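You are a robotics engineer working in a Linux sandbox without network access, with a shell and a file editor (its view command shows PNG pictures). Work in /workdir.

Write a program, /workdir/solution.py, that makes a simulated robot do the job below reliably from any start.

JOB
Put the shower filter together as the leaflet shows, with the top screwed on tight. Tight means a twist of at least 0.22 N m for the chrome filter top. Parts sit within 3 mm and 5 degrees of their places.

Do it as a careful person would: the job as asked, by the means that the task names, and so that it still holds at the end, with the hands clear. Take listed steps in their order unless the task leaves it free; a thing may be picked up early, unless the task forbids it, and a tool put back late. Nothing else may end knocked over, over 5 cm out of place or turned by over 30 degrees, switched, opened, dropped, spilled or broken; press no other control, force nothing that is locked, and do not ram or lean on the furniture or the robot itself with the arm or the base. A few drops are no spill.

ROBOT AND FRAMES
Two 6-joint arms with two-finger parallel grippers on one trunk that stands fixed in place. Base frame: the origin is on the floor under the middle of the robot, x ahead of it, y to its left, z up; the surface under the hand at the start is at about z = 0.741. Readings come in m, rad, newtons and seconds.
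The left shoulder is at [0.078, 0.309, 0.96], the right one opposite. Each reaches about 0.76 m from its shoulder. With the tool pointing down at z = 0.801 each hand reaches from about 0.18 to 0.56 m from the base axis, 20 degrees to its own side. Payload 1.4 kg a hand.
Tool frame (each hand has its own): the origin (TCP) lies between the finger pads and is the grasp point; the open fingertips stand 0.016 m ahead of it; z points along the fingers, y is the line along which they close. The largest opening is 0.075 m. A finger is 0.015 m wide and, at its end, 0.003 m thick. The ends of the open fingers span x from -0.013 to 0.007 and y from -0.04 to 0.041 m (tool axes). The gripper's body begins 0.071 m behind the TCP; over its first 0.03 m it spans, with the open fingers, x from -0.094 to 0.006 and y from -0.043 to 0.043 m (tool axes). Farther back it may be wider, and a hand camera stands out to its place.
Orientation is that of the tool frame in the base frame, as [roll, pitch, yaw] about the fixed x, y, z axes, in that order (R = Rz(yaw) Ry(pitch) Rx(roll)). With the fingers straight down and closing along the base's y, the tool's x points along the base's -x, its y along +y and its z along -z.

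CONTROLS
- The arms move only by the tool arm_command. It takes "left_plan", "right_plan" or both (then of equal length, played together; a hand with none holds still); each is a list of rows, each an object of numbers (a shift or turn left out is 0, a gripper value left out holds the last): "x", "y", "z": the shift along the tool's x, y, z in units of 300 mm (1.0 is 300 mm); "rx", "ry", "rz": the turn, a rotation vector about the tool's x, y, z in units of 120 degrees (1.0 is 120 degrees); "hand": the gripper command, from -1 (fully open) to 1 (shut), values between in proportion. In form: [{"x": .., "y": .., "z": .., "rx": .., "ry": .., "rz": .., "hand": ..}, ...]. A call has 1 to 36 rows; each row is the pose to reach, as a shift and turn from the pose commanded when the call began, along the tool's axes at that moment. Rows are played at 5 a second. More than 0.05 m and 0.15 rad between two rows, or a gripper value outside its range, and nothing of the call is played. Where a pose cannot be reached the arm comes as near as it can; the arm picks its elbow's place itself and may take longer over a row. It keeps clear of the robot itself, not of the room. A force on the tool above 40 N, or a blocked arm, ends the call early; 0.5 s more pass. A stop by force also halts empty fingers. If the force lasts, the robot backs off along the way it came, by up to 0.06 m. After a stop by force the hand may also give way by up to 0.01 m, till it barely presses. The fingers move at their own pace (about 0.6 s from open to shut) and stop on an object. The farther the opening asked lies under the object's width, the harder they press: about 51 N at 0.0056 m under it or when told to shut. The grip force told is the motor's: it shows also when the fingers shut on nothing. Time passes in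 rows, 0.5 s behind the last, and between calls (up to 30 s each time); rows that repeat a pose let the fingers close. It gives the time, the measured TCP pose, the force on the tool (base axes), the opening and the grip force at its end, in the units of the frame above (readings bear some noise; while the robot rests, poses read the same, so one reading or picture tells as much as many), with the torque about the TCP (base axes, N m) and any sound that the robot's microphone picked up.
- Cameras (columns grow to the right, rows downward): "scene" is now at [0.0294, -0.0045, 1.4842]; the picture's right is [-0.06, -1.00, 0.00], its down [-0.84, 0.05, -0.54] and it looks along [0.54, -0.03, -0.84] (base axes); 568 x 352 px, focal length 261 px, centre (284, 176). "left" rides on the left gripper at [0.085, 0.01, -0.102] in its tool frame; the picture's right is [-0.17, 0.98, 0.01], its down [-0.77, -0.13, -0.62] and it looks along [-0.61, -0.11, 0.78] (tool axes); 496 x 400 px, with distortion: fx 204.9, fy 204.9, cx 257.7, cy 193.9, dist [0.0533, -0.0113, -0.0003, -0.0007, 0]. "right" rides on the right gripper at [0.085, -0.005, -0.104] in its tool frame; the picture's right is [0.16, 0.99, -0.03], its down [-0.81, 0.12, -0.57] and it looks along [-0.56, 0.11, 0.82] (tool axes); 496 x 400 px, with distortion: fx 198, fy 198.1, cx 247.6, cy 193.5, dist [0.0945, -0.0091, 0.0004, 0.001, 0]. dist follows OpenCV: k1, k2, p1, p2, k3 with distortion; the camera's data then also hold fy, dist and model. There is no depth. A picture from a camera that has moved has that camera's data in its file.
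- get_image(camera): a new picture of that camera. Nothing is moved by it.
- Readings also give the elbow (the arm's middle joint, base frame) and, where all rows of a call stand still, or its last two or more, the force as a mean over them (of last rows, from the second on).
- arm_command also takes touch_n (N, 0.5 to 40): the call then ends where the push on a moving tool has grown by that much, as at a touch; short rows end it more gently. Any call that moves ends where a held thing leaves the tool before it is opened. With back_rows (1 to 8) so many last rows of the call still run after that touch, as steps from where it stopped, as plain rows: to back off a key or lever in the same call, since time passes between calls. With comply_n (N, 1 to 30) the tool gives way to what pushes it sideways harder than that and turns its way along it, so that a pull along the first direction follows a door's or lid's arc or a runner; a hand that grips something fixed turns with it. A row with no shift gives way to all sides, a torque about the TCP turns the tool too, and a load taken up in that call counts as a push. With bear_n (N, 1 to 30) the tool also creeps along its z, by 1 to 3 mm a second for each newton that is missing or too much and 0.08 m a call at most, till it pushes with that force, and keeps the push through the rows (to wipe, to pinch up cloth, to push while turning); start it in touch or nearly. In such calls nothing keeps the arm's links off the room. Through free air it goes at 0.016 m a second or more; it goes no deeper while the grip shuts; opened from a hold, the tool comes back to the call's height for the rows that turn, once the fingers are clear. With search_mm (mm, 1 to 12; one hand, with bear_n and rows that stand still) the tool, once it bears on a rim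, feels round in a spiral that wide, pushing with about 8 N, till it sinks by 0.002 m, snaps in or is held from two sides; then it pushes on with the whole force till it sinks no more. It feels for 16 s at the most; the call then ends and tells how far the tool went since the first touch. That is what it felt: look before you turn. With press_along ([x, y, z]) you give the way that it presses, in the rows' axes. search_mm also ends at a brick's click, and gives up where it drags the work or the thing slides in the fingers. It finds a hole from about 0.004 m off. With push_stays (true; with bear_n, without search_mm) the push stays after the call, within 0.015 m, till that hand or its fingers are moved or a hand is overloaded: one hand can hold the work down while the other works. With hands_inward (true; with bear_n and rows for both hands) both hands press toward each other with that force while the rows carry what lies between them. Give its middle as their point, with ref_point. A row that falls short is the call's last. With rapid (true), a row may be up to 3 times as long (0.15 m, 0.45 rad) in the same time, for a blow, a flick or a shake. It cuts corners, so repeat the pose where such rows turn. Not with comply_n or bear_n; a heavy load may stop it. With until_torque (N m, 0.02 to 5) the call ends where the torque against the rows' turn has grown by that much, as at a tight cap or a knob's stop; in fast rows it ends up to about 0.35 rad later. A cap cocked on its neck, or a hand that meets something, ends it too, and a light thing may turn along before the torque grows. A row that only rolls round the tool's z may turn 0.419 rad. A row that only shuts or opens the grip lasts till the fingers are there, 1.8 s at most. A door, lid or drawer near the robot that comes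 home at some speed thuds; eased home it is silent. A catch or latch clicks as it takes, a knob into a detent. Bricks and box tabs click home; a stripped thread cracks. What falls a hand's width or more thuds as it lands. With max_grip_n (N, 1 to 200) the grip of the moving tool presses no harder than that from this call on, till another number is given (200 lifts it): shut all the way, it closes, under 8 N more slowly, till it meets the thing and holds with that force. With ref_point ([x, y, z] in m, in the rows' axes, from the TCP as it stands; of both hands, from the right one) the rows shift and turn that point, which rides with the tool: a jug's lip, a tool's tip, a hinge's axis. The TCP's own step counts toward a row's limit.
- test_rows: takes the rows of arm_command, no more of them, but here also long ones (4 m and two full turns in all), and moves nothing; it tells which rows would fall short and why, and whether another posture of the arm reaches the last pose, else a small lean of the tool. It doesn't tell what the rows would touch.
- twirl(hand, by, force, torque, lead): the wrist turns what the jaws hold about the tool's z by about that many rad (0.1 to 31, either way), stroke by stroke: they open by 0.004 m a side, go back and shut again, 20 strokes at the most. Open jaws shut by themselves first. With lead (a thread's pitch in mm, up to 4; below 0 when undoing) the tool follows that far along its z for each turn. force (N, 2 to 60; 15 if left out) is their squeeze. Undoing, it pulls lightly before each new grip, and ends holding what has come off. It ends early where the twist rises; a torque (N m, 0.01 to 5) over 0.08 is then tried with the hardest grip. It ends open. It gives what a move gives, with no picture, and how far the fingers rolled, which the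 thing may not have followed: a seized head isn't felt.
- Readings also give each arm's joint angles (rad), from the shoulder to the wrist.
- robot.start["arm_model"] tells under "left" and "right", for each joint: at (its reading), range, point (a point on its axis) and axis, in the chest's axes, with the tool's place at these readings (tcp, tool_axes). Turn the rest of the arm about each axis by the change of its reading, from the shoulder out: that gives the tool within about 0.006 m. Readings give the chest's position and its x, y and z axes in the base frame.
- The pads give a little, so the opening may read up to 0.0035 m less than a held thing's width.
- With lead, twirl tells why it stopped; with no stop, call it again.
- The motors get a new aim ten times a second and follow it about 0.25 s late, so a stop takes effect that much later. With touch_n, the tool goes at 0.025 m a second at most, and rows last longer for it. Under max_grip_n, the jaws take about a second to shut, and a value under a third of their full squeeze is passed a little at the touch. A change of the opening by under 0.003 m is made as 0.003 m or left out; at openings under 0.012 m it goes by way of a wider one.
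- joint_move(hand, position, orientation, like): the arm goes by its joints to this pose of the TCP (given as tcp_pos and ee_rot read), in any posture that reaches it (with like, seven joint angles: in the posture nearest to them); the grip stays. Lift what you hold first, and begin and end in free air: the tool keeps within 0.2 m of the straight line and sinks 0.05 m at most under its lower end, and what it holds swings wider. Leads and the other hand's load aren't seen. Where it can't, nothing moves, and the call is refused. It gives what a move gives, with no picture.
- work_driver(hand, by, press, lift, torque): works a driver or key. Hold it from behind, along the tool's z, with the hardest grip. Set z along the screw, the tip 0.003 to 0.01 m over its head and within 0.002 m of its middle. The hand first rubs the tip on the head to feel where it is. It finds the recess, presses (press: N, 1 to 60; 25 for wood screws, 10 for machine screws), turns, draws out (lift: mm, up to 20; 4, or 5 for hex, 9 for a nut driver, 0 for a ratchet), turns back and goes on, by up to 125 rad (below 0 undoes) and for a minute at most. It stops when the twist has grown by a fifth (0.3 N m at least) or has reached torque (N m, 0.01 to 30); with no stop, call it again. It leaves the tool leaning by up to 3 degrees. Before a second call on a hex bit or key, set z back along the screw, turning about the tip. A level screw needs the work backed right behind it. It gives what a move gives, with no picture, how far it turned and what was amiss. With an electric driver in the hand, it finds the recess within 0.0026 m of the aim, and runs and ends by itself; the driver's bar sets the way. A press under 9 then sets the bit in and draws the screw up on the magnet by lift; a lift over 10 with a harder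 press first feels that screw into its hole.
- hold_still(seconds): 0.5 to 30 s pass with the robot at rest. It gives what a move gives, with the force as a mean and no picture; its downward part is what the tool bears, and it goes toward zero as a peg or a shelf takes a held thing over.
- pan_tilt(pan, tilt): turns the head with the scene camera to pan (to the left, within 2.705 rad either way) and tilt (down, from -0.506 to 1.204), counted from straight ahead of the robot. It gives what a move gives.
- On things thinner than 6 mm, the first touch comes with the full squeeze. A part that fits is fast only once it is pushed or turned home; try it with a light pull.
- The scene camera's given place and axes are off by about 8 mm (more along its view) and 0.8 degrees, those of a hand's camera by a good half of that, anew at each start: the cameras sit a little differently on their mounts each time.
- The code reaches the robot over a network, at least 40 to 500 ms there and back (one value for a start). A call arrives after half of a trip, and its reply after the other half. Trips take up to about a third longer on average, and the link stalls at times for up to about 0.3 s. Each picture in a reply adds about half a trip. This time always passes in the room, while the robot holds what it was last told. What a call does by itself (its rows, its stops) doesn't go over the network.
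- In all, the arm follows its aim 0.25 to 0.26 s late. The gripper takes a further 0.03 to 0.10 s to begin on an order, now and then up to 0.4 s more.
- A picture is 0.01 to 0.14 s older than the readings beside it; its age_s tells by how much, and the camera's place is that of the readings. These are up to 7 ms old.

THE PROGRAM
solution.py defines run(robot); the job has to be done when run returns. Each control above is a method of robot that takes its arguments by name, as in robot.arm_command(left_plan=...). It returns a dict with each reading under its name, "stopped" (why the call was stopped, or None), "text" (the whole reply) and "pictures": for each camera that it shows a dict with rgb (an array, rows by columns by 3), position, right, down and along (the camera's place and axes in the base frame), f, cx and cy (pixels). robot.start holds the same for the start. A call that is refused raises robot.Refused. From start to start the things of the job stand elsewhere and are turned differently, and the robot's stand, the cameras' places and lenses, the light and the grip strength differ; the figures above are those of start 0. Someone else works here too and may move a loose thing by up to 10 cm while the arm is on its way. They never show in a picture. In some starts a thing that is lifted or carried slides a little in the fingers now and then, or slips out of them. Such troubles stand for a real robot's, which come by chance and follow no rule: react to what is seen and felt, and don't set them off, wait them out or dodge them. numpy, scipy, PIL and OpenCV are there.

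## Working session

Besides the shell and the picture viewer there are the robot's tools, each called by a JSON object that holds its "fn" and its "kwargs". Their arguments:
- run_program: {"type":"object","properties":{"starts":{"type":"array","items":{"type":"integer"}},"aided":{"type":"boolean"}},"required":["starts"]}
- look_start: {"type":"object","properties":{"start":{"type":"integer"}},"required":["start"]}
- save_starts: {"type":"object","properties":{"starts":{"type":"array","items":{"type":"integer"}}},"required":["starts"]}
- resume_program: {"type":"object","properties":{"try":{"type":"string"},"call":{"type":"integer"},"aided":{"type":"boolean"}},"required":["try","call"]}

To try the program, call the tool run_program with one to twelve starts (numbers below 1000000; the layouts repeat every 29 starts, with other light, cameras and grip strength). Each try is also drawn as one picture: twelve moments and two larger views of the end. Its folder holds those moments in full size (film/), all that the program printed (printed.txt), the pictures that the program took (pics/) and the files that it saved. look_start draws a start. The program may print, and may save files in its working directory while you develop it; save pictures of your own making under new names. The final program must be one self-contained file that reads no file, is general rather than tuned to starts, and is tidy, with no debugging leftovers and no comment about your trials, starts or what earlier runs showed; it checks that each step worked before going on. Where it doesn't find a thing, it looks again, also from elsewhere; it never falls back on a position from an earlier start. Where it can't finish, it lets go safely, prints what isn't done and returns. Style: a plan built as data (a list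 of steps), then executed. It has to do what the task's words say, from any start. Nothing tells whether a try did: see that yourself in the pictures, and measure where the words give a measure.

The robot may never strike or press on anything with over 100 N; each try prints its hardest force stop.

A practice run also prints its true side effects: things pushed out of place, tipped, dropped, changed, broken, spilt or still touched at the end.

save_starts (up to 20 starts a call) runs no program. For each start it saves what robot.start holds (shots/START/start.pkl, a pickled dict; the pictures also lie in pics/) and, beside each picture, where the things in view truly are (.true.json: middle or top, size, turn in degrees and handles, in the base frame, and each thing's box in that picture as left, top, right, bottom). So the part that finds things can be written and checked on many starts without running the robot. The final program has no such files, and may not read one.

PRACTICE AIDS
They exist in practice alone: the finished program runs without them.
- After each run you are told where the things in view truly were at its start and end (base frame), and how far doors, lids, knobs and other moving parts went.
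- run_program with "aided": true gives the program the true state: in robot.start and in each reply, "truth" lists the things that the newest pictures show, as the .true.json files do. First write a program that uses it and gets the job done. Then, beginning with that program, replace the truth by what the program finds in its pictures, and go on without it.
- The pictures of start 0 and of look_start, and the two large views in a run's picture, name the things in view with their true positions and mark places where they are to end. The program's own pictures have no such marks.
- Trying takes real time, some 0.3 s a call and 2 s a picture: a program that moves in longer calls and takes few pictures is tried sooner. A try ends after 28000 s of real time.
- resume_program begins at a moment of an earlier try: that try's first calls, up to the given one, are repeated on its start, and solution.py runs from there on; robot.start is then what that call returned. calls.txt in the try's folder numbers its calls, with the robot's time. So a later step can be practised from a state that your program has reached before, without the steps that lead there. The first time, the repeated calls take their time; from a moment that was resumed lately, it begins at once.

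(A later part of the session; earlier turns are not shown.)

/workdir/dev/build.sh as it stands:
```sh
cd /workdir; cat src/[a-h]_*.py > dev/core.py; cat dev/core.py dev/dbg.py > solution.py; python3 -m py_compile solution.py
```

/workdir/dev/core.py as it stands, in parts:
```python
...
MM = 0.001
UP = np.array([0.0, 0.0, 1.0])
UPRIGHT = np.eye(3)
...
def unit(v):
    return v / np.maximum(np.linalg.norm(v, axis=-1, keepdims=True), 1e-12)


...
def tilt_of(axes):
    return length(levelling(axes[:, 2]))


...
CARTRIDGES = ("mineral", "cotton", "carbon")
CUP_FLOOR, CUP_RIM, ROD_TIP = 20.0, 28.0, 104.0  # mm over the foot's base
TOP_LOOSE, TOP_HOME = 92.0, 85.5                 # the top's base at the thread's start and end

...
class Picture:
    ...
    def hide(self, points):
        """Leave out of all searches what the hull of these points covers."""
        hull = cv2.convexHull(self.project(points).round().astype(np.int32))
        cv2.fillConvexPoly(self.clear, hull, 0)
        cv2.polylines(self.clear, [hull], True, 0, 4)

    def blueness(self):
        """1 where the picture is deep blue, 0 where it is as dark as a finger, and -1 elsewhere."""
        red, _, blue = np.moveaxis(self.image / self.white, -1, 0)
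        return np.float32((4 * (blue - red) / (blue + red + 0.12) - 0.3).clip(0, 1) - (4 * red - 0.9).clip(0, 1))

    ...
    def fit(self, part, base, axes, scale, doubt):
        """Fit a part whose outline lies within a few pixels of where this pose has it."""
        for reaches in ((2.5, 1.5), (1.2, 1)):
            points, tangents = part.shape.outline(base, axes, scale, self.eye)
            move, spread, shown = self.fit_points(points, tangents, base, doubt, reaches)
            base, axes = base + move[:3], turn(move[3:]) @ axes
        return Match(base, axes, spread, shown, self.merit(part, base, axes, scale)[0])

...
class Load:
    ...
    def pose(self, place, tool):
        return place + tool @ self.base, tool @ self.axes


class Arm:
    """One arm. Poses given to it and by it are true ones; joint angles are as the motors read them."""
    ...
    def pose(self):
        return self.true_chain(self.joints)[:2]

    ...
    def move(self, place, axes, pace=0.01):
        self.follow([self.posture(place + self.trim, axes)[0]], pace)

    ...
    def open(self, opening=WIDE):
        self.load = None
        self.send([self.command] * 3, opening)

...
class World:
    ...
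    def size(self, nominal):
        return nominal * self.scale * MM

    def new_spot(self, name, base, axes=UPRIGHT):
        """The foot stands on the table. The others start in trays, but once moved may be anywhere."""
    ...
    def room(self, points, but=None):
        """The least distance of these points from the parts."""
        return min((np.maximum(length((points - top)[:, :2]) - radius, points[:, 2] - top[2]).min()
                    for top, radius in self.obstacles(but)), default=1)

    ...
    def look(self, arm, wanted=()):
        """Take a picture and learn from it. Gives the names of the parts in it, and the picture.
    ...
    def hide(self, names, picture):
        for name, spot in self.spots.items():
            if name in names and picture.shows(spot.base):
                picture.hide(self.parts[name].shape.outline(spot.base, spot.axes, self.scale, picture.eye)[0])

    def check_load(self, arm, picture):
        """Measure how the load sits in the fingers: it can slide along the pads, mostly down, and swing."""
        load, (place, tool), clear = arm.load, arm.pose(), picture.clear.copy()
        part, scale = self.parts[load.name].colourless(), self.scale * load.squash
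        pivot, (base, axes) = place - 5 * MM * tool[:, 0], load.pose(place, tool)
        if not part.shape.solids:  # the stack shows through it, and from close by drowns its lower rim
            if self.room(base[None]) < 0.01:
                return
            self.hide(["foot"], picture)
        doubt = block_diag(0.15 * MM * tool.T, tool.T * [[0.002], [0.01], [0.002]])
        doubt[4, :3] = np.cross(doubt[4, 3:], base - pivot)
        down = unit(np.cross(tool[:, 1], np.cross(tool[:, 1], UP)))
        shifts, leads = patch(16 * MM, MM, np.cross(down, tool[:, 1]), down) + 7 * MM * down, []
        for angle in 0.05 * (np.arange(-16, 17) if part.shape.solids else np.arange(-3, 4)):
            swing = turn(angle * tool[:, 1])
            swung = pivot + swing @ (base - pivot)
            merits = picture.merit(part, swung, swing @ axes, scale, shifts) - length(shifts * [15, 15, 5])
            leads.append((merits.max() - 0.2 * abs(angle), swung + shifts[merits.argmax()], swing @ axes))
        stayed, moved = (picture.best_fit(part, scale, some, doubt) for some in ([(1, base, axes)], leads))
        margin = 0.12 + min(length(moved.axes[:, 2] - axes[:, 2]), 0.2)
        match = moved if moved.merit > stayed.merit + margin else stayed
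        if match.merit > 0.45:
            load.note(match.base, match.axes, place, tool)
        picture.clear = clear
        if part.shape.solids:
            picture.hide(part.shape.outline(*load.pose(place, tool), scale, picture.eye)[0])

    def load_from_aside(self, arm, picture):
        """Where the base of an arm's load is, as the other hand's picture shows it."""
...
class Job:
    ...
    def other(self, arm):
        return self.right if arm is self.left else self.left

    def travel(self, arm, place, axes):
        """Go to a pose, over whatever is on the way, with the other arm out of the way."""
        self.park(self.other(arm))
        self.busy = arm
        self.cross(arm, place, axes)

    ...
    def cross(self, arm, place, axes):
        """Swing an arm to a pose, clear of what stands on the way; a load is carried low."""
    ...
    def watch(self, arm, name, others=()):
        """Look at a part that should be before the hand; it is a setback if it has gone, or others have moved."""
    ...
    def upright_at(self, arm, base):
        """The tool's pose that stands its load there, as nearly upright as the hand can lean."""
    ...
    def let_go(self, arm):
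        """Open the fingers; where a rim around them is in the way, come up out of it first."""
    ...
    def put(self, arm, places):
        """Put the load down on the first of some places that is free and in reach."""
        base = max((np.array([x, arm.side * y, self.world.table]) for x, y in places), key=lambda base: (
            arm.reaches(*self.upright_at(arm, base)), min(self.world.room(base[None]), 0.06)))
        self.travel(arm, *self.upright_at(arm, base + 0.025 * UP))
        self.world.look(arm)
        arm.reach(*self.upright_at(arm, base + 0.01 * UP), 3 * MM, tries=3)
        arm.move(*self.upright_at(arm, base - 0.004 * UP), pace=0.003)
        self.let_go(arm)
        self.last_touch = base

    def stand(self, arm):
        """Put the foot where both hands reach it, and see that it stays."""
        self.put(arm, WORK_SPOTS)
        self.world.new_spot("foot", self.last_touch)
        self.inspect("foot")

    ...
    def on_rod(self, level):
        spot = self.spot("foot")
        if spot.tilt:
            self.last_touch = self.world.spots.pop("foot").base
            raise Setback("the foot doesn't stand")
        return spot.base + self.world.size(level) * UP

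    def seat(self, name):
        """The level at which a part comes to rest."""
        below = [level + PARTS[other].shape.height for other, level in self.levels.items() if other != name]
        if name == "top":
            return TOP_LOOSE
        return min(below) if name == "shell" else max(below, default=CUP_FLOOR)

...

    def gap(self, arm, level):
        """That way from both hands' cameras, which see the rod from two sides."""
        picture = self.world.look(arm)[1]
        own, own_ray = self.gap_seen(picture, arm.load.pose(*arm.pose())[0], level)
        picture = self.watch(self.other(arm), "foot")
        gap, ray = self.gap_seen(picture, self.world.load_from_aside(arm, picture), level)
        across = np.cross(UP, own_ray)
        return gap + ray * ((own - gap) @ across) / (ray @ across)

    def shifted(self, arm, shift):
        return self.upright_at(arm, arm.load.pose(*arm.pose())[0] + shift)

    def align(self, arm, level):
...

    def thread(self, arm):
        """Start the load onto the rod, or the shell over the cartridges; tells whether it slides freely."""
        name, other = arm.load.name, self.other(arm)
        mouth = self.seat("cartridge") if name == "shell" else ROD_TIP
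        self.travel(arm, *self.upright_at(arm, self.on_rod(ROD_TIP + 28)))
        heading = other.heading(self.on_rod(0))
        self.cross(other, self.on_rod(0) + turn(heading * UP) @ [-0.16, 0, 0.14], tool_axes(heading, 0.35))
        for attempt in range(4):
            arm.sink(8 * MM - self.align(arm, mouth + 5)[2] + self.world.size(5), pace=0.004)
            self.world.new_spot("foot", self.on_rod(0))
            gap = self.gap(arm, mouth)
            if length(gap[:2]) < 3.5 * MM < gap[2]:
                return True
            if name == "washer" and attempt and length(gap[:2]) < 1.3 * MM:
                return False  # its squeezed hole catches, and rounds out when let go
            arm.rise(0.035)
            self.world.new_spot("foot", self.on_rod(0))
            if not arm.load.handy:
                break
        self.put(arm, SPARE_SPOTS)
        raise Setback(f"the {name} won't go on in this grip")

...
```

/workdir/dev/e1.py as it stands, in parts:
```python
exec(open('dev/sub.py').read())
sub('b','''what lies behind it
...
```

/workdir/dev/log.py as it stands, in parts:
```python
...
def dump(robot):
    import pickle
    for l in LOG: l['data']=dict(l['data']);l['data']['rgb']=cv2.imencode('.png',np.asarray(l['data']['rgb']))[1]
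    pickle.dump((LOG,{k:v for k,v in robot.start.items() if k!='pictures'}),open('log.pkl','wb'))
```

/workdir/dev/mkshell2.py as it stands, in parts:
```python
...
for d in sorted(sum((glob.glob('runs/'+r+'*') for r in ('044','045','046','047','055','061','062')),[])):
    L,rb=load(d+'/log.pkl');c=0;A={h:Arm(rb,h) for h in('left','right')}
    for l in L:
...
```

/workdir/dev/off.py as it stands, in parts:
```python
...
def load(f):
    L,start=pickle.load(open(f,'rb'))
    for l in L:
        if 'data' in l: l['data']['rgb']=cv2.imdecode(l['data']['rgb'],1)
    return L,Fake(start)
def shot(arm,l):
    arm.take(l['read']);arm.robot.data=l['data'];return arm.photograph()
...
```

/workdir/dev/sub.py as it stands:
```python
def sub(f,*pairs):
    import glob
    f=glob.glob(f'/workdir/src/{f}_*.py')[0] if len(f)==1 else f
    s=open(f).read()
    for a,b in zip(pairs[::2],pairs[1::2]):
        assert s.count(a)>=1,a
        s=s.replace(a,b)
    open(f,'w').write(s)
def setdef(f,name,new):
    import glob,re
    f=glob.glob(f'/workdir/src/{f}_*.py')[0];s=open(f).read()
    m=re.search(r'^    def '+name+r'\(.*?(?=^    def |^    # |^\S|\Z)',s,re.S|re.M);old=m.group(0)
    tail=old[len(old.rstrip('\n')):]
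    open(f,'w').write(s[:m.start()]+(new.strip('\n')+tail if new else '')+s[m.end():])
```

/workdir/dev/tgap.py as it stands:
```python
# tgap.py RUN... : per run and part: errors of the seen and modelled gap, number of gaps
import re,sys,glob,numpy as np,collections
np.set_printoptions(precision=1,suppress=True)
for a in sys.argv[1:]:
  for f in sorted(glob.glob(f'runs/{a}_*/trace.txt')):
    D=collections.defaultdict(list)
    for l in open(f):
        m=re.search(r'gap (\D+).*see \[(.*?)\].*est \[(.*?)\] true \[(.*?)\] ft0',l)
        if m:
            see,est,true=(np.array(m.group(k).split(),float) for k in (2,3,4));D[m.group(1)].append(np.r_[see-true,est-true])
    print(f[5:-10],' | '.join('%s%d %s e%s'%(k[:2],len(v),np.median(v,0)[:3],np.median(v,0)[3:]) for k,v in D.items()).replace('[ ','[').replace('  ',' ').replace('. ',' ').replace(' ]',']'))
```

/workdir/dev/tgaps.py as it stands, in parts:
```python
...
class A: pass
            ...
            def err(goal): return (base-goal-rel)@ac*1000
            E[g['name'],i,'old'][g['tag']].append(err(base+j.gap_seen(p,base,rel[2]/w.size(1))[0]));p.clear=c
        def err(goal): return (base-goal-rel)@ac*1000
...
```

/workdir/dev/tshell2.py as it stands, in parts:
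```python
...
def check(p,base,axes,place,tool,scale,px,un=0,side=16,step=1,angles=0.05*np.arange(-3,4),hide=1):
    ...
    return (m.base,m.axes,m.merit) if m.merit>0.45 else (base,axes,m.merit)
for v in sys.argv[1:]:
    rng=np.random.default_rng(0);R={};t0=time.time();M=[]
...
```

View /workdir/view/a.png

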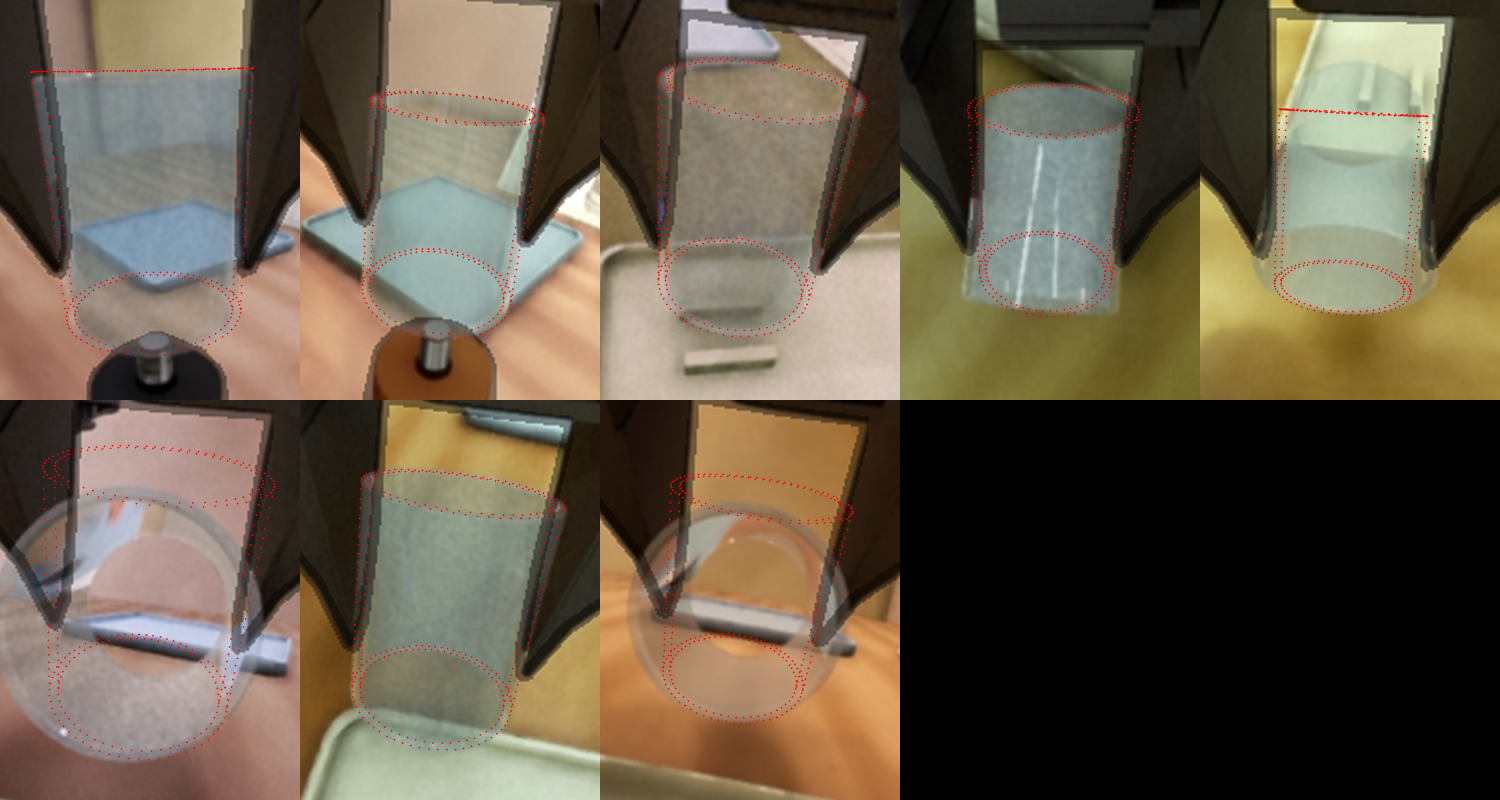

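```bash
cd /workdir && export OMP_NUM_THREADS=1 && python3 - <<'E'
import pickle
D=pickle.load(open('dev/shells2.pkl','rb'));pickle.dump([r for r in D if r['tag'][:3]!='062' and r['tag']!='055_start1027'],open('dev/shells2.pkl','wb'))
E
python3 dev/tshell2.py "" "un=11,side=8" "un=13" "un=11,hide=0" > /tmp/a & python3 dev/tshell2.py "un=11" "un=9" "un=11,angles=0.05*np.arange(-6,7)" >/tmp/b; wait; cat /tmp/a /tmp/b
```

```text
 32s
   norm high bad 0/33 lat 0.5 m 0.88 | bad 1/33 lat 1.7 m 0.87 | bad 2/33 lat 2.1 m 0.88
   norm near bad 1/33 lat 0.3 m 0.72 | bad 6/33 lat 2.5 m 0.77 | bad 7/33 lat 2.6 m 0.75
   slid high bad 0/4 lat 1.3 m 0.78 | bad 0/4 lat 2.6 m 0.80 | bad 0/4 lat 3.4 m 0.78
   slid near bad 1/4 lat 3.7 m 0.77 | bad 1/4 lat 2.9 m 0.75 | bad 0/4 lat 2.9 m 0.76
un=11,side=8 34s
   norm high bad 0/33 lat 1.2 m 1.28 | bad 0/33 lat 1.9 m 1.29 | bad 0/33 lat 2.2 m 1.29
   norm near bad 0/33 lat 1.2 m 1.16 | bad 1/33 lat 2.0 m 1.17 | bad 1/33 lat 2.3 m 1.19
   slid high bad 0/4 lat 1.3 m 1.11 | bad 0/4 lat 2.4 m 1.17 | bad 0/4 lat 2.1 m 1.17
   slid near bad 0/4 lat 1.8 m 1.14 | bad 0/4 lat 3.1 m 1.15 | bad 0/4 lat 2.8 m 1.15
un=13 34s
   norm high bad 0/33 lat 1.7 m 1.17 | bad 0/33 lat 2.0 m 1.20 | bad 0/33 lat 2.2 m 1.19
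   norm near bad 0/33 lat 1.0 m 1.02 | bad 0/33 lat 2.1 m 1.07 | bad 1/33 lat 2.2 m 1.07
   slid high bad 0/4 lat 1.3 m 1.09 | bad 0/4 lat 2.6 m 1.14 | bad 0/4 lat 2.1 m 1.14
   slid near bad 0/4 lat 1.2 m 1.05 | bad 0/4 lat 3.1 m 1.11 | bad 0/4 lat 2.9 m 1.12
un=11,hide=0 36s
   norm high bad 0/33 lat 1.2 m 1.22 | bad 1/33 lat 1.7 m 1.24 | bad 0/33 lat 1.8 m 1.24
   norm near bad 0/33 lat 0.9 m 1.37 | bad 1/33 lat 1.9 m 1.42 | bad 1/33 lat 2.0 m 1.41
   slid high bad 0/4 lat 1.4 m 1.13 | bad 0/4 lat 2.0 m 1.17 | bad 0/4 lat 1.7 m 1.15
   slid near bad 0/4 lat 1.7 m 1.14 | bad 0/4 lat 2.5 m 1.18 | bad 0/4 lat 2.5 m 1.18
un=11 33s
   norm high bad 0/33 lat 1.6 m 1.28 | bad 0/33 lat 1.8 m 1.28 | bad 0/33 lat 2.0 m 1.28
   norm near bad 0/33 lat 1.2 m 1.14 | bad 1/33 lat 2.1 m 1.17 | bad 2/33 lat 2.1 m 1.19
   slid high bad 0/4 lat 1.3 m 1.11 | bad 0/4 lat 2.6 m 1.17 | bad 0/4 lat 1.9 m 1.17
   slid near bad 0/4 lat 1.8 m 1.14 | bad 0/4 lat 3.1 m 1.15 | bad 0/4 lat 2.6 m 1.15
un=9 35s
   norm high bad 0/33 lat 1.5 m 1.32 | bad 0/33 lat 1.8 m 1.36 | bad 0/33 lat 1.9 m 1.34
   norm near bad 0/33 lat 1.0 m 1.24 | bad 1/33 lat 2.4 m 1.28 | bad 1/33 lat 2.1 m 1.28
   slid high bad 0/4 lat 1.2 m 1.13 | bad 0/4 lat 2.6 m 1.19 | bad 0/4 lat 2.6 m 1.18
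   slid near bad 0/4 lat 1.7 m 1.17 | bad 0/4 lat 3.0 m 1.18 | bad 0/4 lat 2.6 m 1.18
un=11,angles=0.05*np.arange(-6,7) 58s
   norm high bad 0/33 lat 1.6 m 1.28 | bad 0/33 lat 1.8 m 1.28 | bad 0/33 lat 2.0 m 1.28
   norm near bad 0/33 lat 1.2 m 1.14 | bad 1/33 lat 2.1 m 1.17 | bad 2/33 lat 2.1 m 1.19
   slid high bad 0/4 lat 1.3 m 1.11 | bad 0/4 lat 2.6 m 1.17 | bad 0/4 lat 1.9 m 1.17
   slid near bad 0/4 lat 1.8 m 1.14 | bad 0/4 lat 3.1 m 1.15 | bad 0/4 lat 2.6 m 1.15
```

```bash
cd /workdir && export OMP_NUM_THREADS=1 && cat > dev/tshell4.py <<'E'
exec(open('dev/tshell2.py').read().split("for v in sys")[0])
for d in sorted(sum((glob.glob('runs/'+r+'*') for r in sys.argv[1:]),[])):
    L,rb=load(d+'/log.pkl');A={h:Arm(rb,h) for h in('left','right')};cur=None;o={0:[],1:[]}
    for l in L:
        if l['cam']=='scene': continue
        a=A[l['cam']];F=l.get('fits',[])
        if a.mount is None: shot(a,l)
        S=[g for g in F if g['name']=='stack']
        if l.get('load',[0])[0]=='shell' and S:
            p=shot(a,l);place,tool=a.pose();c=p.clear
            if cur is None: b,ax=l['load'][1:];cur={0:(b,ax),1:(b,ax)};side=np.cross([0,1,0],ax[:,2])
            for h in (0,1):
                p.clear=c.copy();B,X,m=check(p,place+tool@cur[h][0],tool@cur[h][1],place,tool,S[0]['scale'],S[0]['px'],un=11,hide=h);cur[h]=(B-place)@tool,tool.T@X
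                e=(cur[h][0]-b)*1000;o[h].append('%.1f,%.1f'%(e@side,e@ax[:,2]))
    print(d[5:].replace('start',''),' '.join(o[0][:2]+o[0][2:][-2:]),' | ',' '.join(o[1][:2]+o[1][2:][-2:]))
E
python3 dev/tshell4.py 047 065 > /tmp/a & python3 dev/tshell4.py 055 061 > /tmp/b; wait; cat /tmp/a /tmp/b;  python3 dev/tgap.py 047 055 061 065 | sed 's/ .*| sh/ sh/; s/| to.*//'
```

```text
047_10 -0.1,-0.0 -0.2,0.0 -0.3,0.1 0.0,0.2  |  0.0,0.0 -2.0,1.0 -1.8,1.0 -1.7,1.0
047_11 0.0,-0.0 0.1,0.0 0.1,-3.4 0.4,-3.3  |  -0.0,-0.0 0.0,0.0 -0.6,-3.1 -0.4,-3.2
047_12 -0.4,-0.2 -0.4,-0.2 -0.6,-0.1 -0.6,-0.2  |  -0.3,-0.2 -0.3,-0.1 -0.3,-0.1 -0.4,-0.2
047_13 0.3,0.1 0.3,0.1 0.4,0.1 0.5,0.3  |  0.3,0.1 0.2,0.1 0.2,0.2 0.3,0.3
047_14 -3.6,1.8 -3.4,1.8 -3.3,1.8 -3.2,1.7  |  -3.6,1.8 -3.5,1.8 -3.5,1.8 -3.4,1.7
047_15 -0.5,-0.1 -0.8,-0.3 -1.0,-0.1 -1.0,-0.1  |  -0.5,-0.1 -0.7,-0.3 -1.2,-0.1 -1.2,-0.1
047_16 -0.4,-0.2 -0.4,-0.4 -0.2,-0.5 -0.1,-0.4  |  -0.2,-0.1 -0.3,-0.2 -0.2,-0.5 0.0,-0.4
047_17 -1.8,1.0 -1.8,1.0 -1.7,1.0 -1.2,1.1  |  -1.8,1.0 -1.9,1.0 -1.9,0.9 -1.8,0.9
065_3024   |  
065_3029 0.0,0.0 -0.1,-0.0 -0.3,0.0 -0.2,0.2  |  0.2,0.1 -0.1,-0.0 -0.2,-0.0 -0.2,0.2
055_1018 -0.4,0.0 -1.0,0.0 -1.2,0.1 -0.8,0.3  |  -0.5,0.0 -1.2,-0.1 -1.4,-0.1 -0.9,0.2
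055_1027 -0.7,-0.1 -0.8,-0.2 -0.4,-0.4 -0.4,-0.6  |  -0.6,-0.1 -1.1,-0.3 -0.7,-0.4 -0.6,-0.5
055_1041 0.0,-0.2 0.3,-0.4 0.3,-0.6 0.4,-0.5  |  0.1,-0.2 0.5,-0.4 0.2,-0.6 0.3,-0.6
055_1043 -0.1,-0.2 -0.2,-0.2 -1.3,-0.5 -1.3,-0.5  |  -0.1,-0.2 -0.2,-0.2 -2.7,0.3 -2.3,0.5
061_2030 -0.3,-0.1 -0.4,-0.2 -3.0,-1.1 -1.1,0.9  |  -0.2,-0.1 -0.2,-0.1 0.0,0.1 0.0,0.2
061_2037 -0.1,-0.0 -0.2,-0.1 0.1,-0.2 0.3,-0.2  |  -0.1,-0.1 -0.1,-0.1 -0.0,-0.3 0.1,-0.3
061_2045 -0.2,-0.3 -0.4,-0.4 -0.6,-0.4 -0.4,-0.4  |  -0.1,-0.3 -0.2,-0.4 0.2,-0.0 0.1,-0.1
061_2058 0.5,0.5 0.4,0.5 0.5,0.5 0.7,0.6  |  0.5,0.5 0.4,0.5 0.4,0.5 0.4,0.5
047_start10 wa7 [0.1 0.4 0.2] e[0.6 -1  1] | mi5 [-0.5 0.2 0.1] e[0 0.3 0.7] | co5 [0.1 0.1 0.4] e[-0.2 1  0.8] | ca4 [0.4 1.2 -0.2] e[0.2 1.9 1.2] | st5 [0.2 1 1.1] e[1.2 -0.6 0.9] 
047_start11 wa5 [0.2 -0.1 0.8] e[1.6 -0.2 0.1] | mi6 [0.6 0.6 -0.6] e[0.4 0.5 3.2] | co10 [0.4 0.6 0.8] e[-0.3 1.2 3.3] | ca5 [0 0.6 0] e[1 0.2 1.5] | st7 [0.6 0.7 3.1] e[0.9 -0.5 4.4] 
047_start12 wa9 [-0.1 0.3 1.9] e[2.2 0.4 0.8] | co4 [0.9 0.3 -0.9] e[-0.6 2.5 1.2] | ca6 [0.2 0.2 0.1] e[-0.2 0.5 -0.1] | mi4 [0.3 0.5 -0.8] e[-0.7 0.6 0.4] | st7 [0.4 0 1.3] e[1 -0.9 1.4] 
047_start13 wa5 [0 -0.2 0.7] e[1.6 0.5 0.7] | ca4 [0.2 0.6 -0.1] e[0.1 0.7 2.6] | mi6 [-0.2 0.2 0.1] e[-0.1 0.6 1.7] | co6 [0.3 0.4 -0.4] e[0.6 0.8 1.1] | st9 [0.3 0.5 2.5] e[1.1 0 1.5] 
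047_start14 wa6 [0.7 -0.1 0.6] e[1.6 0.5 0.6] | mi5 [0 0.3 0.8] e[-0.7 0.7 0.7] | co8 [-0.2 0.8 0.1] e[-0.4 1.3 0.9] | ca6 [-0.2 0.3 0.1] e[-0.3 2  1] | st4 [0.3 0.9 2] e[1.7 0.3 0.9] 
047_start15 wa6 [0.3 0.1 0.9] e[0.9 -0.4 1.9] | co4 [-0  0.5 -0.8] e[-0 -0.2 2.6] | ca6 [0.4 -0.4 -0.5] e[1.4 -0.1 1.3] | mi5 [0.2 0.4 -0.7] e[1 0.5 1.7] | st8 [0.8 -0.3 2.4] e[1.9 -0.9 2] 
047_start16 wa6 [-0.1 -0.3 1.9] e[1.2 -1  2.8] | co5 [-0.5 -0.1 1.1] e[-0.5 -0.6 2.2] | ca5 [0.7 0.8 0.4] e[1 0.8 2] | mi5 [1  0.5 -0.1] e[0.3 0.9 2.2] | st7 [0.2 0.7 3.3] e[0.5 -1  2.7] 
047_start17 wa5 [0.1 -0.2 1.5] e[1 -0.2 0.6] | ca6 [-0.7 0.3 -0.2] e[-0  0 -0.6] | mi7 [-0.3 0.4 0.2] e[-0.6 1.2 0.4] | co7 [-0.6 0.9 -0.7] e[-0.7 0.9 -0.1] | st4 [0.1 0.2 0.1] e[-0 -0.3 0.9] 
055_start1018 sh1 [-1.6 -0.9 -0.4] e[-0.5 -3  2.8] | st3 [-0.5 0.2 2.1] e[0.5 -1.8 1.8] 
055_start1027 sh1 [-0.4 -0.6 -2] e[-1.7 -2.9 2.7] | st6 [-0.6 0  0.5] e[-0.4 -1.6 1.2] 
055_start1041 sh1 [0.6 0 -1.4] e[0.4 -2.9 3] | st5 [-0.3 -0.5 3.4] e[0.7 -2.2 2.5] 
055_start1043 sh1 [-0.7 -0.6 -0.4] e[-1.7 -1  2.6] | st8 [-0.5 -0.1 1.5] e[-0 -0.4 1.5] 
061_start2030 sh1 [0.3 1.2 -0.4] e[-0.7 -0.8 2.3] | st4 [0.1 0.1 2] e[0.9 -1.1 1.8] 
061_start2037 sh1 [0.6 0.3 0.4] e[0.5 -1.9 3.5] | st4 [0.6 0.4 2.4] e[0.9 -1.3 2.3] 
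061_start2045 sh1 [-0.3 -0.2 -0.7] e[-0.1 -1.9 2.8] | st5 [-0.5 -0.5 2.9] e[0.6 -1.4 2.2] 
061_start2058 sh1 [0 -0.2 0.7] e[-1.2 -1.1 1.7] | st9 [0.6 0 0.8] e[0.7 -0.8 0.7] 
065_start3024 
065_start3029 sh1 [0.5 1.3 2] e[1.5 0.1 2.1] | st3 [0.2 1.1 2.3] e[1.6 0 1.2] 
```

```bash
cd /workdir && export OMP_NUM_THREADS=1 && cp -r src dev/src_v3 && python3 - <<'E'
exec(open('dev/sub.py').read())
sub('c','''    def blueness(self):''','''    def uncover(self):
        """Of what is left out, bring back all but its edges."""
        self.clear = np.maximum(self.clear, 1 - cv2.dilate(self.clear, np.ones((11, 11))))

    def blueness(self):''')
sub('f','''        if not part.shape.solids:  # the stack shows through it, and from close by drowns its lower rim
            if self.room(base[None]) < 0.01:
                return
            self.hide(["foot"], picture)
''','''        if not part.shape.solids:  # a clear rim shows best where it passes in front of the fingers
            part = replace(part, crispness=0.4)
            picture.uncover()
''')
setdef('g','gap_seen','''
    def rod_seen(self, picture, level):
        """Where a picture shows a level of the rod."""
        near = np.diag(np.repeat([MM, 0.01], 3))
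        foot = picture.fit(self.world.parts["foot"], self.on_rod(0), UPRIGHT, self.world.scale, near)
        return foot.base + self.world.size(level) * foot.axes[:, 2] if foot.merit > 0.55 else self.on_rod(level)
''')
setdef('g','gap','''
    def gap(self, arm, level):
        """The way from a load's base to a level of the rod; each hand's camera tells it across its line of sight."""
        picture = self.world.look(arm)[1]
        base = arm.load.pose(*arm.pose())[0]
        own, across = self.rod_seen(picture, level) - base, np.cross(UP, base - picture.eye)
        picture = self.watch(self.other(arm), "foot")
        goal = self.rod_seen(picture, level)
        base = self.world.load_from_aside(arm, picture)
        gap, ray = goal - base, base - picture.eye
        return gap + ray * ((own - gap) @ across) / (ray @ across)
''')
sub('g','''    def thread(self, arm):''','''    def bring(self, arm):
        """Carry the load over the rod, with a stop beside it to see whether the load has slid down on the way."""
        over = self.on_rod(ROD_TIP + 32)
        x, y, _ = arm.pose()[0] - over
        self.travel(arm, *self.upright_at(arm, over + 0.085 * unit(np.array([max(x, 0), y, 0]))))
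        self.world.look(arm)
        arm.move(*self.upright_at(arm, over), pace=0.02)

    def thread(self, arm):''',
'''        mouth = self.seat("cartridge") if name == "shell" else ROD_TIP
        self.travel(arm, *self.upright_at(arm, self.on_rod(ROD_TIP + 28)))
''','''        mouth = {"shell": self.seat("cartridge"), "top": TOP_TOUCH}.get(name, ROD_TIP)
        self.bring(arm)
''',
'''        self.let_go(arm)
        self.last_touch = base

''','''        if tilt_of(arm.load.pose(*arm.pose())[1]) < 0.3:  # else it may fall either way
            self.world.new_spot(arm.load.name, base)
        self.last_touch = base
        self.let_go(arm)

''','''        self.world.new_spot("foot", self.last_touch)
''','')
sub('b','''CUP_FLOOR, CUP_RIM, ROD_TIP = 20.0, 28.0, 104.0  # mm over the foot's base
TOP_LOOSE, TOP_HOME = 92.0, 85.5                 # the top's base at the thread's start and end''',
'''CUP_FLOOR, CUP_RIM, ROD_TIP = 20.0, 28.0, 104.0     # mm over the foot's base
TOP_TOUCH, TOP_LOOSE, TOP_HOME = 101.0, 92.0, 85.5  # the top's base on the rod's tip, at the thread's start and end''')
E
sh dev/build.sh && grep -n "gap_seen" src/* ; cat dev/sab3.py
```

```text
# development only: drop the shell and the top on their way
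_thread=Job.thread
def thread(j,arm):
    rng=S.setdefault('rng',np.random.default_rng(int(abs(j.robot.start['left_tcp_pos'][0])*1e5)));n=arm.load.name
    if n in('shell','top') and n not in S.setdefault('dropped',[]):
        S['dropped'].append(n);p,a=arm.pose();g,ga=j.upright_at(arm,j.on_rod(130));f=rng.uniform(0,.6)
        arm.move(p+f*(g-p)*[1,1,0.3],a@turn(f*turn_vector(a.T@ga)));arm.open();tr('DROPPED',n,'%.2f'%f)
        raise Setback(f'the {n} was dropped')
    return _thread(j,arm)
Job.thread=thread;PLAN=PLAN[:10]
```

```bash
cd /workdir && echo "PLAN=PLAN[:10]" >> solution.py
```

```text
(no output)
```

{"fn": "run_program", "kwargs": {"starts": [3029,3024,3017,3021,3002,3006,2030,1043], "aided": true}}

```text
start 3029: the program ran to its end; ended at 569 s after 342 calls; force stops 0; side effects: none; picture: runs/066_start3029/film.png
truly, at the start (base frame, m): chrome filter foot middle [0.514, -0.082, 0.795], turned -1.0 degrees; blue sealing washer middle [0.481, -0.175, 0.757], turned -103.0 degrees; carbon cartridge middle [0.646, 0.271, 0.758], turned 71.0 degrees; mineral cartridge middle [0.551, 0.263, 0.758], turned 91.0 degrees; cotton cartridge middle [0.545, 0.203, 0.758], turned -111.0 degrees; clear filter shell middle [0.546, -0.194, 0.781], turned -35.0 degrees; chrome filter top middle [0.436, -0.247, 0.766], turned -54.0 degrees; green filter tray middle [0.5, -0.227, 0.747], turned -110.0 degrees
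truly, at the end (base frame, m): chrome filter foot middle [0.321, -0.001, 0.795], turned 22.0 degrees; blue sealing washer middle [0.32, -0.001, 0.763], turned -15.0 degrees; carbon cartridge middle [0.321, -0.001, 0.777], turned -2.0 degrees; mineral cartridge middle [0.321, 0.0, 0.799], turned -11.0 degrees; cotton cartridge middle [0.32, 0.0, 0.822], turned -152.0 degrees; clear filter shell middle [0.321, -0.001, 0.8], turned 3.0 degrees; chrome filter top middle [0.321, -0.001, 0.854], turned -14.0 degrees; green filter tray middle [0.5, -0.227, 0.747], turned -110.0 degrees; blue cartridge tray middle [0.606, 0.212, 0.747], turned -93.0 degrees
put on the first cartridge: the left fingers didn't get the hold they should
The filter is together and its top is tight.

start 3024: the program ran to its end; ended at 660 s after 351 calls; force stops 0; side effects: none; picture: runs/066_start3024/film.png
truly, at the start (base frame, m): chrome filter foot middle [0.425, -0.063, 0.787], turned -137.0 degrees; blue sealing washer middle [0.464, -0.221, 0.749], turned 77.0 degrees; carbon cartridge middle [0.618, 0.212, 0.751], turned 146.0 degrees; mineral cartridge middle [0.531, 0.196, 0.751], turned -127.0 degrees; cotton cartridge middle [0.557, 0.095, 0.751], turned -48.0 degrees; clear filter shell middle [0.567, -0.256, 0.774], turned -145.0 degrees; chrome filter top middle [0.443, -0.311, 0.759], turned -72.0 degrees; green filter tray middle [0.496, -0.281, 0.74], turned -103.0 degrees
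truly, at the end (base frame, m): chrome filter foot middle [0.336, 0.003, 0.787], turned -148.0 degrees; blue sealing washer middle [0.336, 0.003, 0.756], turned 91.0 degrees; carbon cartridge middle [0.336, 0.003, 0.769], turned 86.0 degrees; mineral cartridge middle [0.337, 0.003, 0.791], turned -161.0 degrees; cotton cartridge middle [0.336, 0.004, 0.814], turned -67.0 degrees; clear filter shell middle [0.335, 0.004, 0.793], turned -102.0 degrees; chrome filter top middle [0.336, 0.003, 0.846], turned -22.0 degrees; green filter tray middle [0.496, -0.281, 0.74], turned -103.0 degrees; blue cartridge tray middle [0.588, 0.138, 0.74], turned -87.0 degrees
stand the foot where both hands reach it: the foot is no longer where it was
put on the first cartridge: the left fingers didn't get the hold they should
The filter is together and its top is tight.

start 3017: the program ran to its end; ended at 664 s after 331 calls; force stops 0; side effects: none; picture: runs/066_start3017/film.png
truly, at the start (base frame, m): chrome filter foot middle [0.506, 0.047, 0.791], turned 20.0 degrees; blue sealing washer middle [0.44, -0.167, 0.751], turned -58.0 degrees; cotton cartridge middle [0.476, 0.162, 0.753], turned 87.0 degrees; carbon cartridge middle [0.543, 0.197, 0.753], turned -45.0 degrees; mineral cartridge middle [0.451, 0.218, 0.753], turned 73.0 degrees; clear filter shell middle [0.515, -0.147, 0.777], turned 133.0 degrees; chrome filter top middle [0.431, -0.253, 0.761], turned 65.0 degrees; blue cartridge tray middle [0.512, 0.212, 0.742], turned -78.0 degrees; green filter tray middle [0.485, -0.207, 0.742], turned -82.0 degrees
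truly, at the end (base frame, m): chrome filter foot middle [0.333, 0.0, 0.791], turned 1.0 degrees; blue sealing washer middle [0.333, 0.0, 0.759], turned -3.0 degrees; cotton cartridge middle [0.333, 0.0, 0.773], turned 80.0 degrees; carbon cartridge middle [0.333, 0.0, 0.795], turned -81.0 degrees; mineral cartridge middle [0.333, 0.0, 0.818], turned 36.0 degrees; clear filter shell middle [0.333, -0.001, 0.796], turned 163.0 degrees; chrome filter top middle [0.333, 0.0, 0.852], turned 107.0 degrees; green filter tray middle [0.484, -0.207, 0.742], turned -82.0 degrees; blue cartridge tray middle [0.512, 0.212, 0.742], turned -78.0 degrees; filter leaflet middle [0.738, -0.048, 0.859], turned -100.0 degrees
The filter is together and its top is tight.

start 3021: the program ran to its end; ended at 535 s after 328 calls; force stops 0; side effects: none; picture: runs/066_start3021/film.png
truly, at the start (base frame, m): chrome filter foot middle [0.461, -0.041, 0.802], turned 144.0 degrees; blue sealing washer middle [0.478, -0.175, 0.762], turned -119.0 degrees; mineral cartridge middle [0.49, 0.131, 0.764], turned 82.0 degrees; cotton cartridge middle [0.569, 0.12, 0.764], turned -80.0 degrees; carbon cartridge middle [0.577, 0.193, 0.764], turned -118.0 degrees; clear filter shell middle [0.581, -0.208, 0.788], turned 82.0 degrees; chrome filter top middle [0.47, -0.27, 0.772], turned 117.0 degrees; green filter tray middle [0.525, -0.232, 0.753], turned -95.0 degrees
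truly, at the end (base frame, m): chrome filter foot middle [0.322, 0.002, 0.802], turned 159.0 degrees; blue sealing washer middle [0.322, 0.002, 0.769], turned -87.0 degrees; mineral cartridge middle [0.322, 0.003, 0.783], turned 55.0 degrees; cotton cartridge middle [0.322, 0.002, 0.806], turned -121.0 degrees; carbon cartridge middle [0.322, 0.002, 0.829], turned -154.0 degrees; clear filter shell middle [0.322, 0.002, 0.807], turned 117.0 degrees; chrome filter top middle [0.322, 0.002, 0.862], turned 157.0 degrees; green filter tray middle [0.525, -0.232, 0.753], turned -95.0 degrees; blue cartridge tray middle [0.535, 0.187, 0.753], turned -92.0 degrees
The filter is together and its top is tight.

start 3002: the program ran to its end; ended at 573 s after 326 calls; force stops 0; side effects: none; picture: runs/066_start3002/film.png
truly, at the start (base frame, m): chrome filter foot middle [0.456, -0.062, 0.79], turned 87.0 degrees; blue sealing washer middle [0.47, -0.205, 0.753], turned -109.0 degrees; cotton cartridge middle [0.534, 0.207, 0.754], turned 121.0 degrees; carbon cartridge middle [0.468, 0.112, 0.754], turned 112.0 degrees; mineral cartridge middle [0.564, 0.125, 0.754], turned 136.0 degrees; clear filter shell middle [0.551, -0.221, 0.777], turned -55.0 degrees; chrome filter top middle [0.504, -0.283, 0.762], turned 77.0 degrees; green filter tray middle [0.517, -0.251, 0.744], turned -89.0 degrees
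truly, at the end (base frame, m): chrome filter foot middle [0.313, 0.0, 0.79], turned 104.0 degrees; blue sealing washer middle [0.313, -0.001, 0.76], turned -74.0 degrees; cotton cartridge middle [0.314, 0.0, 0.773], turned 84.0 degrees; carbon cartridge middle [0.313, -0.001, 0.794], turned 86.0 degrees; mineral cartridge middle [0.313, -0.001, 0.816], turned 106.0 degrees; clear filter shell middle [0.314, -0.001, 0.795], turned -26.0 degrees; chrome filter top middle [0.313, 0.0, 0.849], turned 124.0 degrees; green filter tray middle [0.517, -0.251, 0.744], turned -89.0 degrees; blue cartridge tray middle [0.535, 0.154, 0.744], turned -111.0 degrees
The filter is together and its top is tight.

start 3006: the program ran to its end; ended at 626 s after 368 calls; force stops 0; side effects: none; picture: runs/066_start3006/film.png
truly, at the start (base frame, m): chrome filter foot middle [0.488, 0.107, 0.798], turned 63.0 degrees; blue sealing washer middle [0.52, -0.057, 0.763], turned 72.0 degrees; mineral cartridge middle [0.469, 0.23, 0.764], turned -157.0 degrees; cotton cartridge middle [0.468, 0.339, 0.764], turned 87.0 degrees; carbon cartridge middle [0.588, 0.248, 0.764], turned -127.0 degrees; clear filter shell middle [0.616, -0.045, 0.785], turned -73.0 degrees; chrome filter top middle [0.542, -0.137, 0.771], turned 54.0 degrees; blue cartridge tray middle [0.538, 0.293, 0.754], turned -85.0 degrees
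truly, at the end (base frame, m): chrome filter foot middle [0.324, -0.004, 0.798], turned 38.0 degrees; blue sealing washer middle [0.325, -0.003, 0.768], turned 102.0 degrees; mineral cartridge middle [0.325, -0.003, 0.781], turned 167.0 degrees; cotton cartridge middle [0.325, -0.004, 0.802], turned 33.0 degrees; carbon cartridge middle [0.324, -0.003, 0.822], turned -171.0 degrees; clear filter shell middle [0.325, -0.003, 0.803], turned -34.0 degrees; chrome filter top middle [0.324, -0.004, 0.852], turned 83.0 degrees; green filter tray middle [0.564, -0.107, 0.754], turned -91.0 degrees; blue cartridge tray middle [0.538, 0.293, 0.754], turned -85.0 degrees
put on the shell: something is in the way of the right fingers
The filter is together and its top is tight.

start 2030: the program ran to its end; ended at 546 s after 330 calls; force stops 0; side effects: none; picture: runs/066_start2030/film.png
truly, at the start (base frame, m): chrome filter foot middle [0.483, -0.078, 0.792], turned -14.0 degrees; blue sealing washer middle [0.426, -0.225, 0.756], turned 79.0 degrees; mineral cartridge middle [0.532, 0.115, 0.757], turned 45.0 degrees; cotton cartridge middle [0.569, 0.185, 0.757], turned -63.0 degrees; carbon cartridge middle [0.591, 0.098, 0.757], turned -172.0 degrees; clear filter shell middle [0.531, -0.222, 0.779], turned 162.0 degrees; chrome filter top middle [0.423, -0.32, 0.765], turned -21.0 degrees; green filter tray middle [0.468, -0.271, 0.747], turned -90.0 degrees
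truly, at the end (base frame, m): chrome filter foot middle [0.325, -0.001, 0.792], turned 7.0 degrees; blue sealing washer middle [0.325, -0.002, 0.762], turned 114.0 degrees; mineral cartridge middle [0.325, -0.002, 0.775], turned 17.0 degrees; cotton cartridge middle [0.325, -0.002, 0.796], turned -99.0 degrees; carbon cartridge middle [0.325, -0.002, 0.817], turned 159.0 degrees; clear filter shell middle [0.325, -0.002, 0.797], turned -158.0 degrees; chrome filter top middle [0.325, -0.001, 0.847], turned 31.0 degrees; green filter tray middle [0.468, -0.271, 0.747], turned -90.0 degrees; blue cartridge tray middle [0.571, 0.15, 0.747], turned -115.0 degrees; filter leaflet middle [0.749, -0.059, 0.87], turned -103.0 degrees
The filter is together and its top is tight.

start 1043: the program ran to its end; ended at 589 s after 321 calls; force stops 0; side effects: none; picture: runs/066_start1043/film.png
truly, at the start (base frame, m): chrome filter foot middle [0.496, -0.134, 0.792], turned 134.0 degrees; blue sealing washer middle [0.419, -0.253, 0.757], turned -65.0 degrees; mineral cartridge middle [0.604, 0.048, 0.758], turned -3.0 degrees; cotton cartridge middle [0.586, 0.118, 0.758], turned 16.0 degrees; carbon cartridge middle [0.494, 0.012, 0.758], turned -39.0 degrees; clear filter shell middle [0.504, -0.254, 0.78], turned -90.0 degrees; chrome filter top middle [0.52, -0.346, 0.765], turned 130.0 degrees; green filter tray middle [0.466, -0.306, 0.748], turned -91.0 degrees
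truly, at the end (base frame, m): chrome filter foot middle [0.327, 0.0, 0.792], turned 154.0 degrees; blue sealing washer middle [0.327, 0.0, 0.763], turned -24.0 degrees; mineral cartridge middle [0.326, 0.0, 0.776], turned -27.0 degrees; cotton cartridge middle [0.326, 0.0, 0.797], turned -14.0 degrees; carbon cartridge middle [0.327, 0.0, 0.818], turned -55.0 degrees; clear filter shell middle [0.326, 0.0, 0.798], turned -52.0 degrees; chrome filter top middle [0.327, 0.0, 0.849], turned -176.0 degrees; blue cartridge tray middle [0.538, 0.074, 0.748], turned -90.0 degrees; green filter tray middle [0.466, -0.306, 0.748], turned -91.0 degrees; filter leaflet middle [0.739, -0.18, 0.875], turned -104.0 degrees
The filter is together and its top is tight.
```

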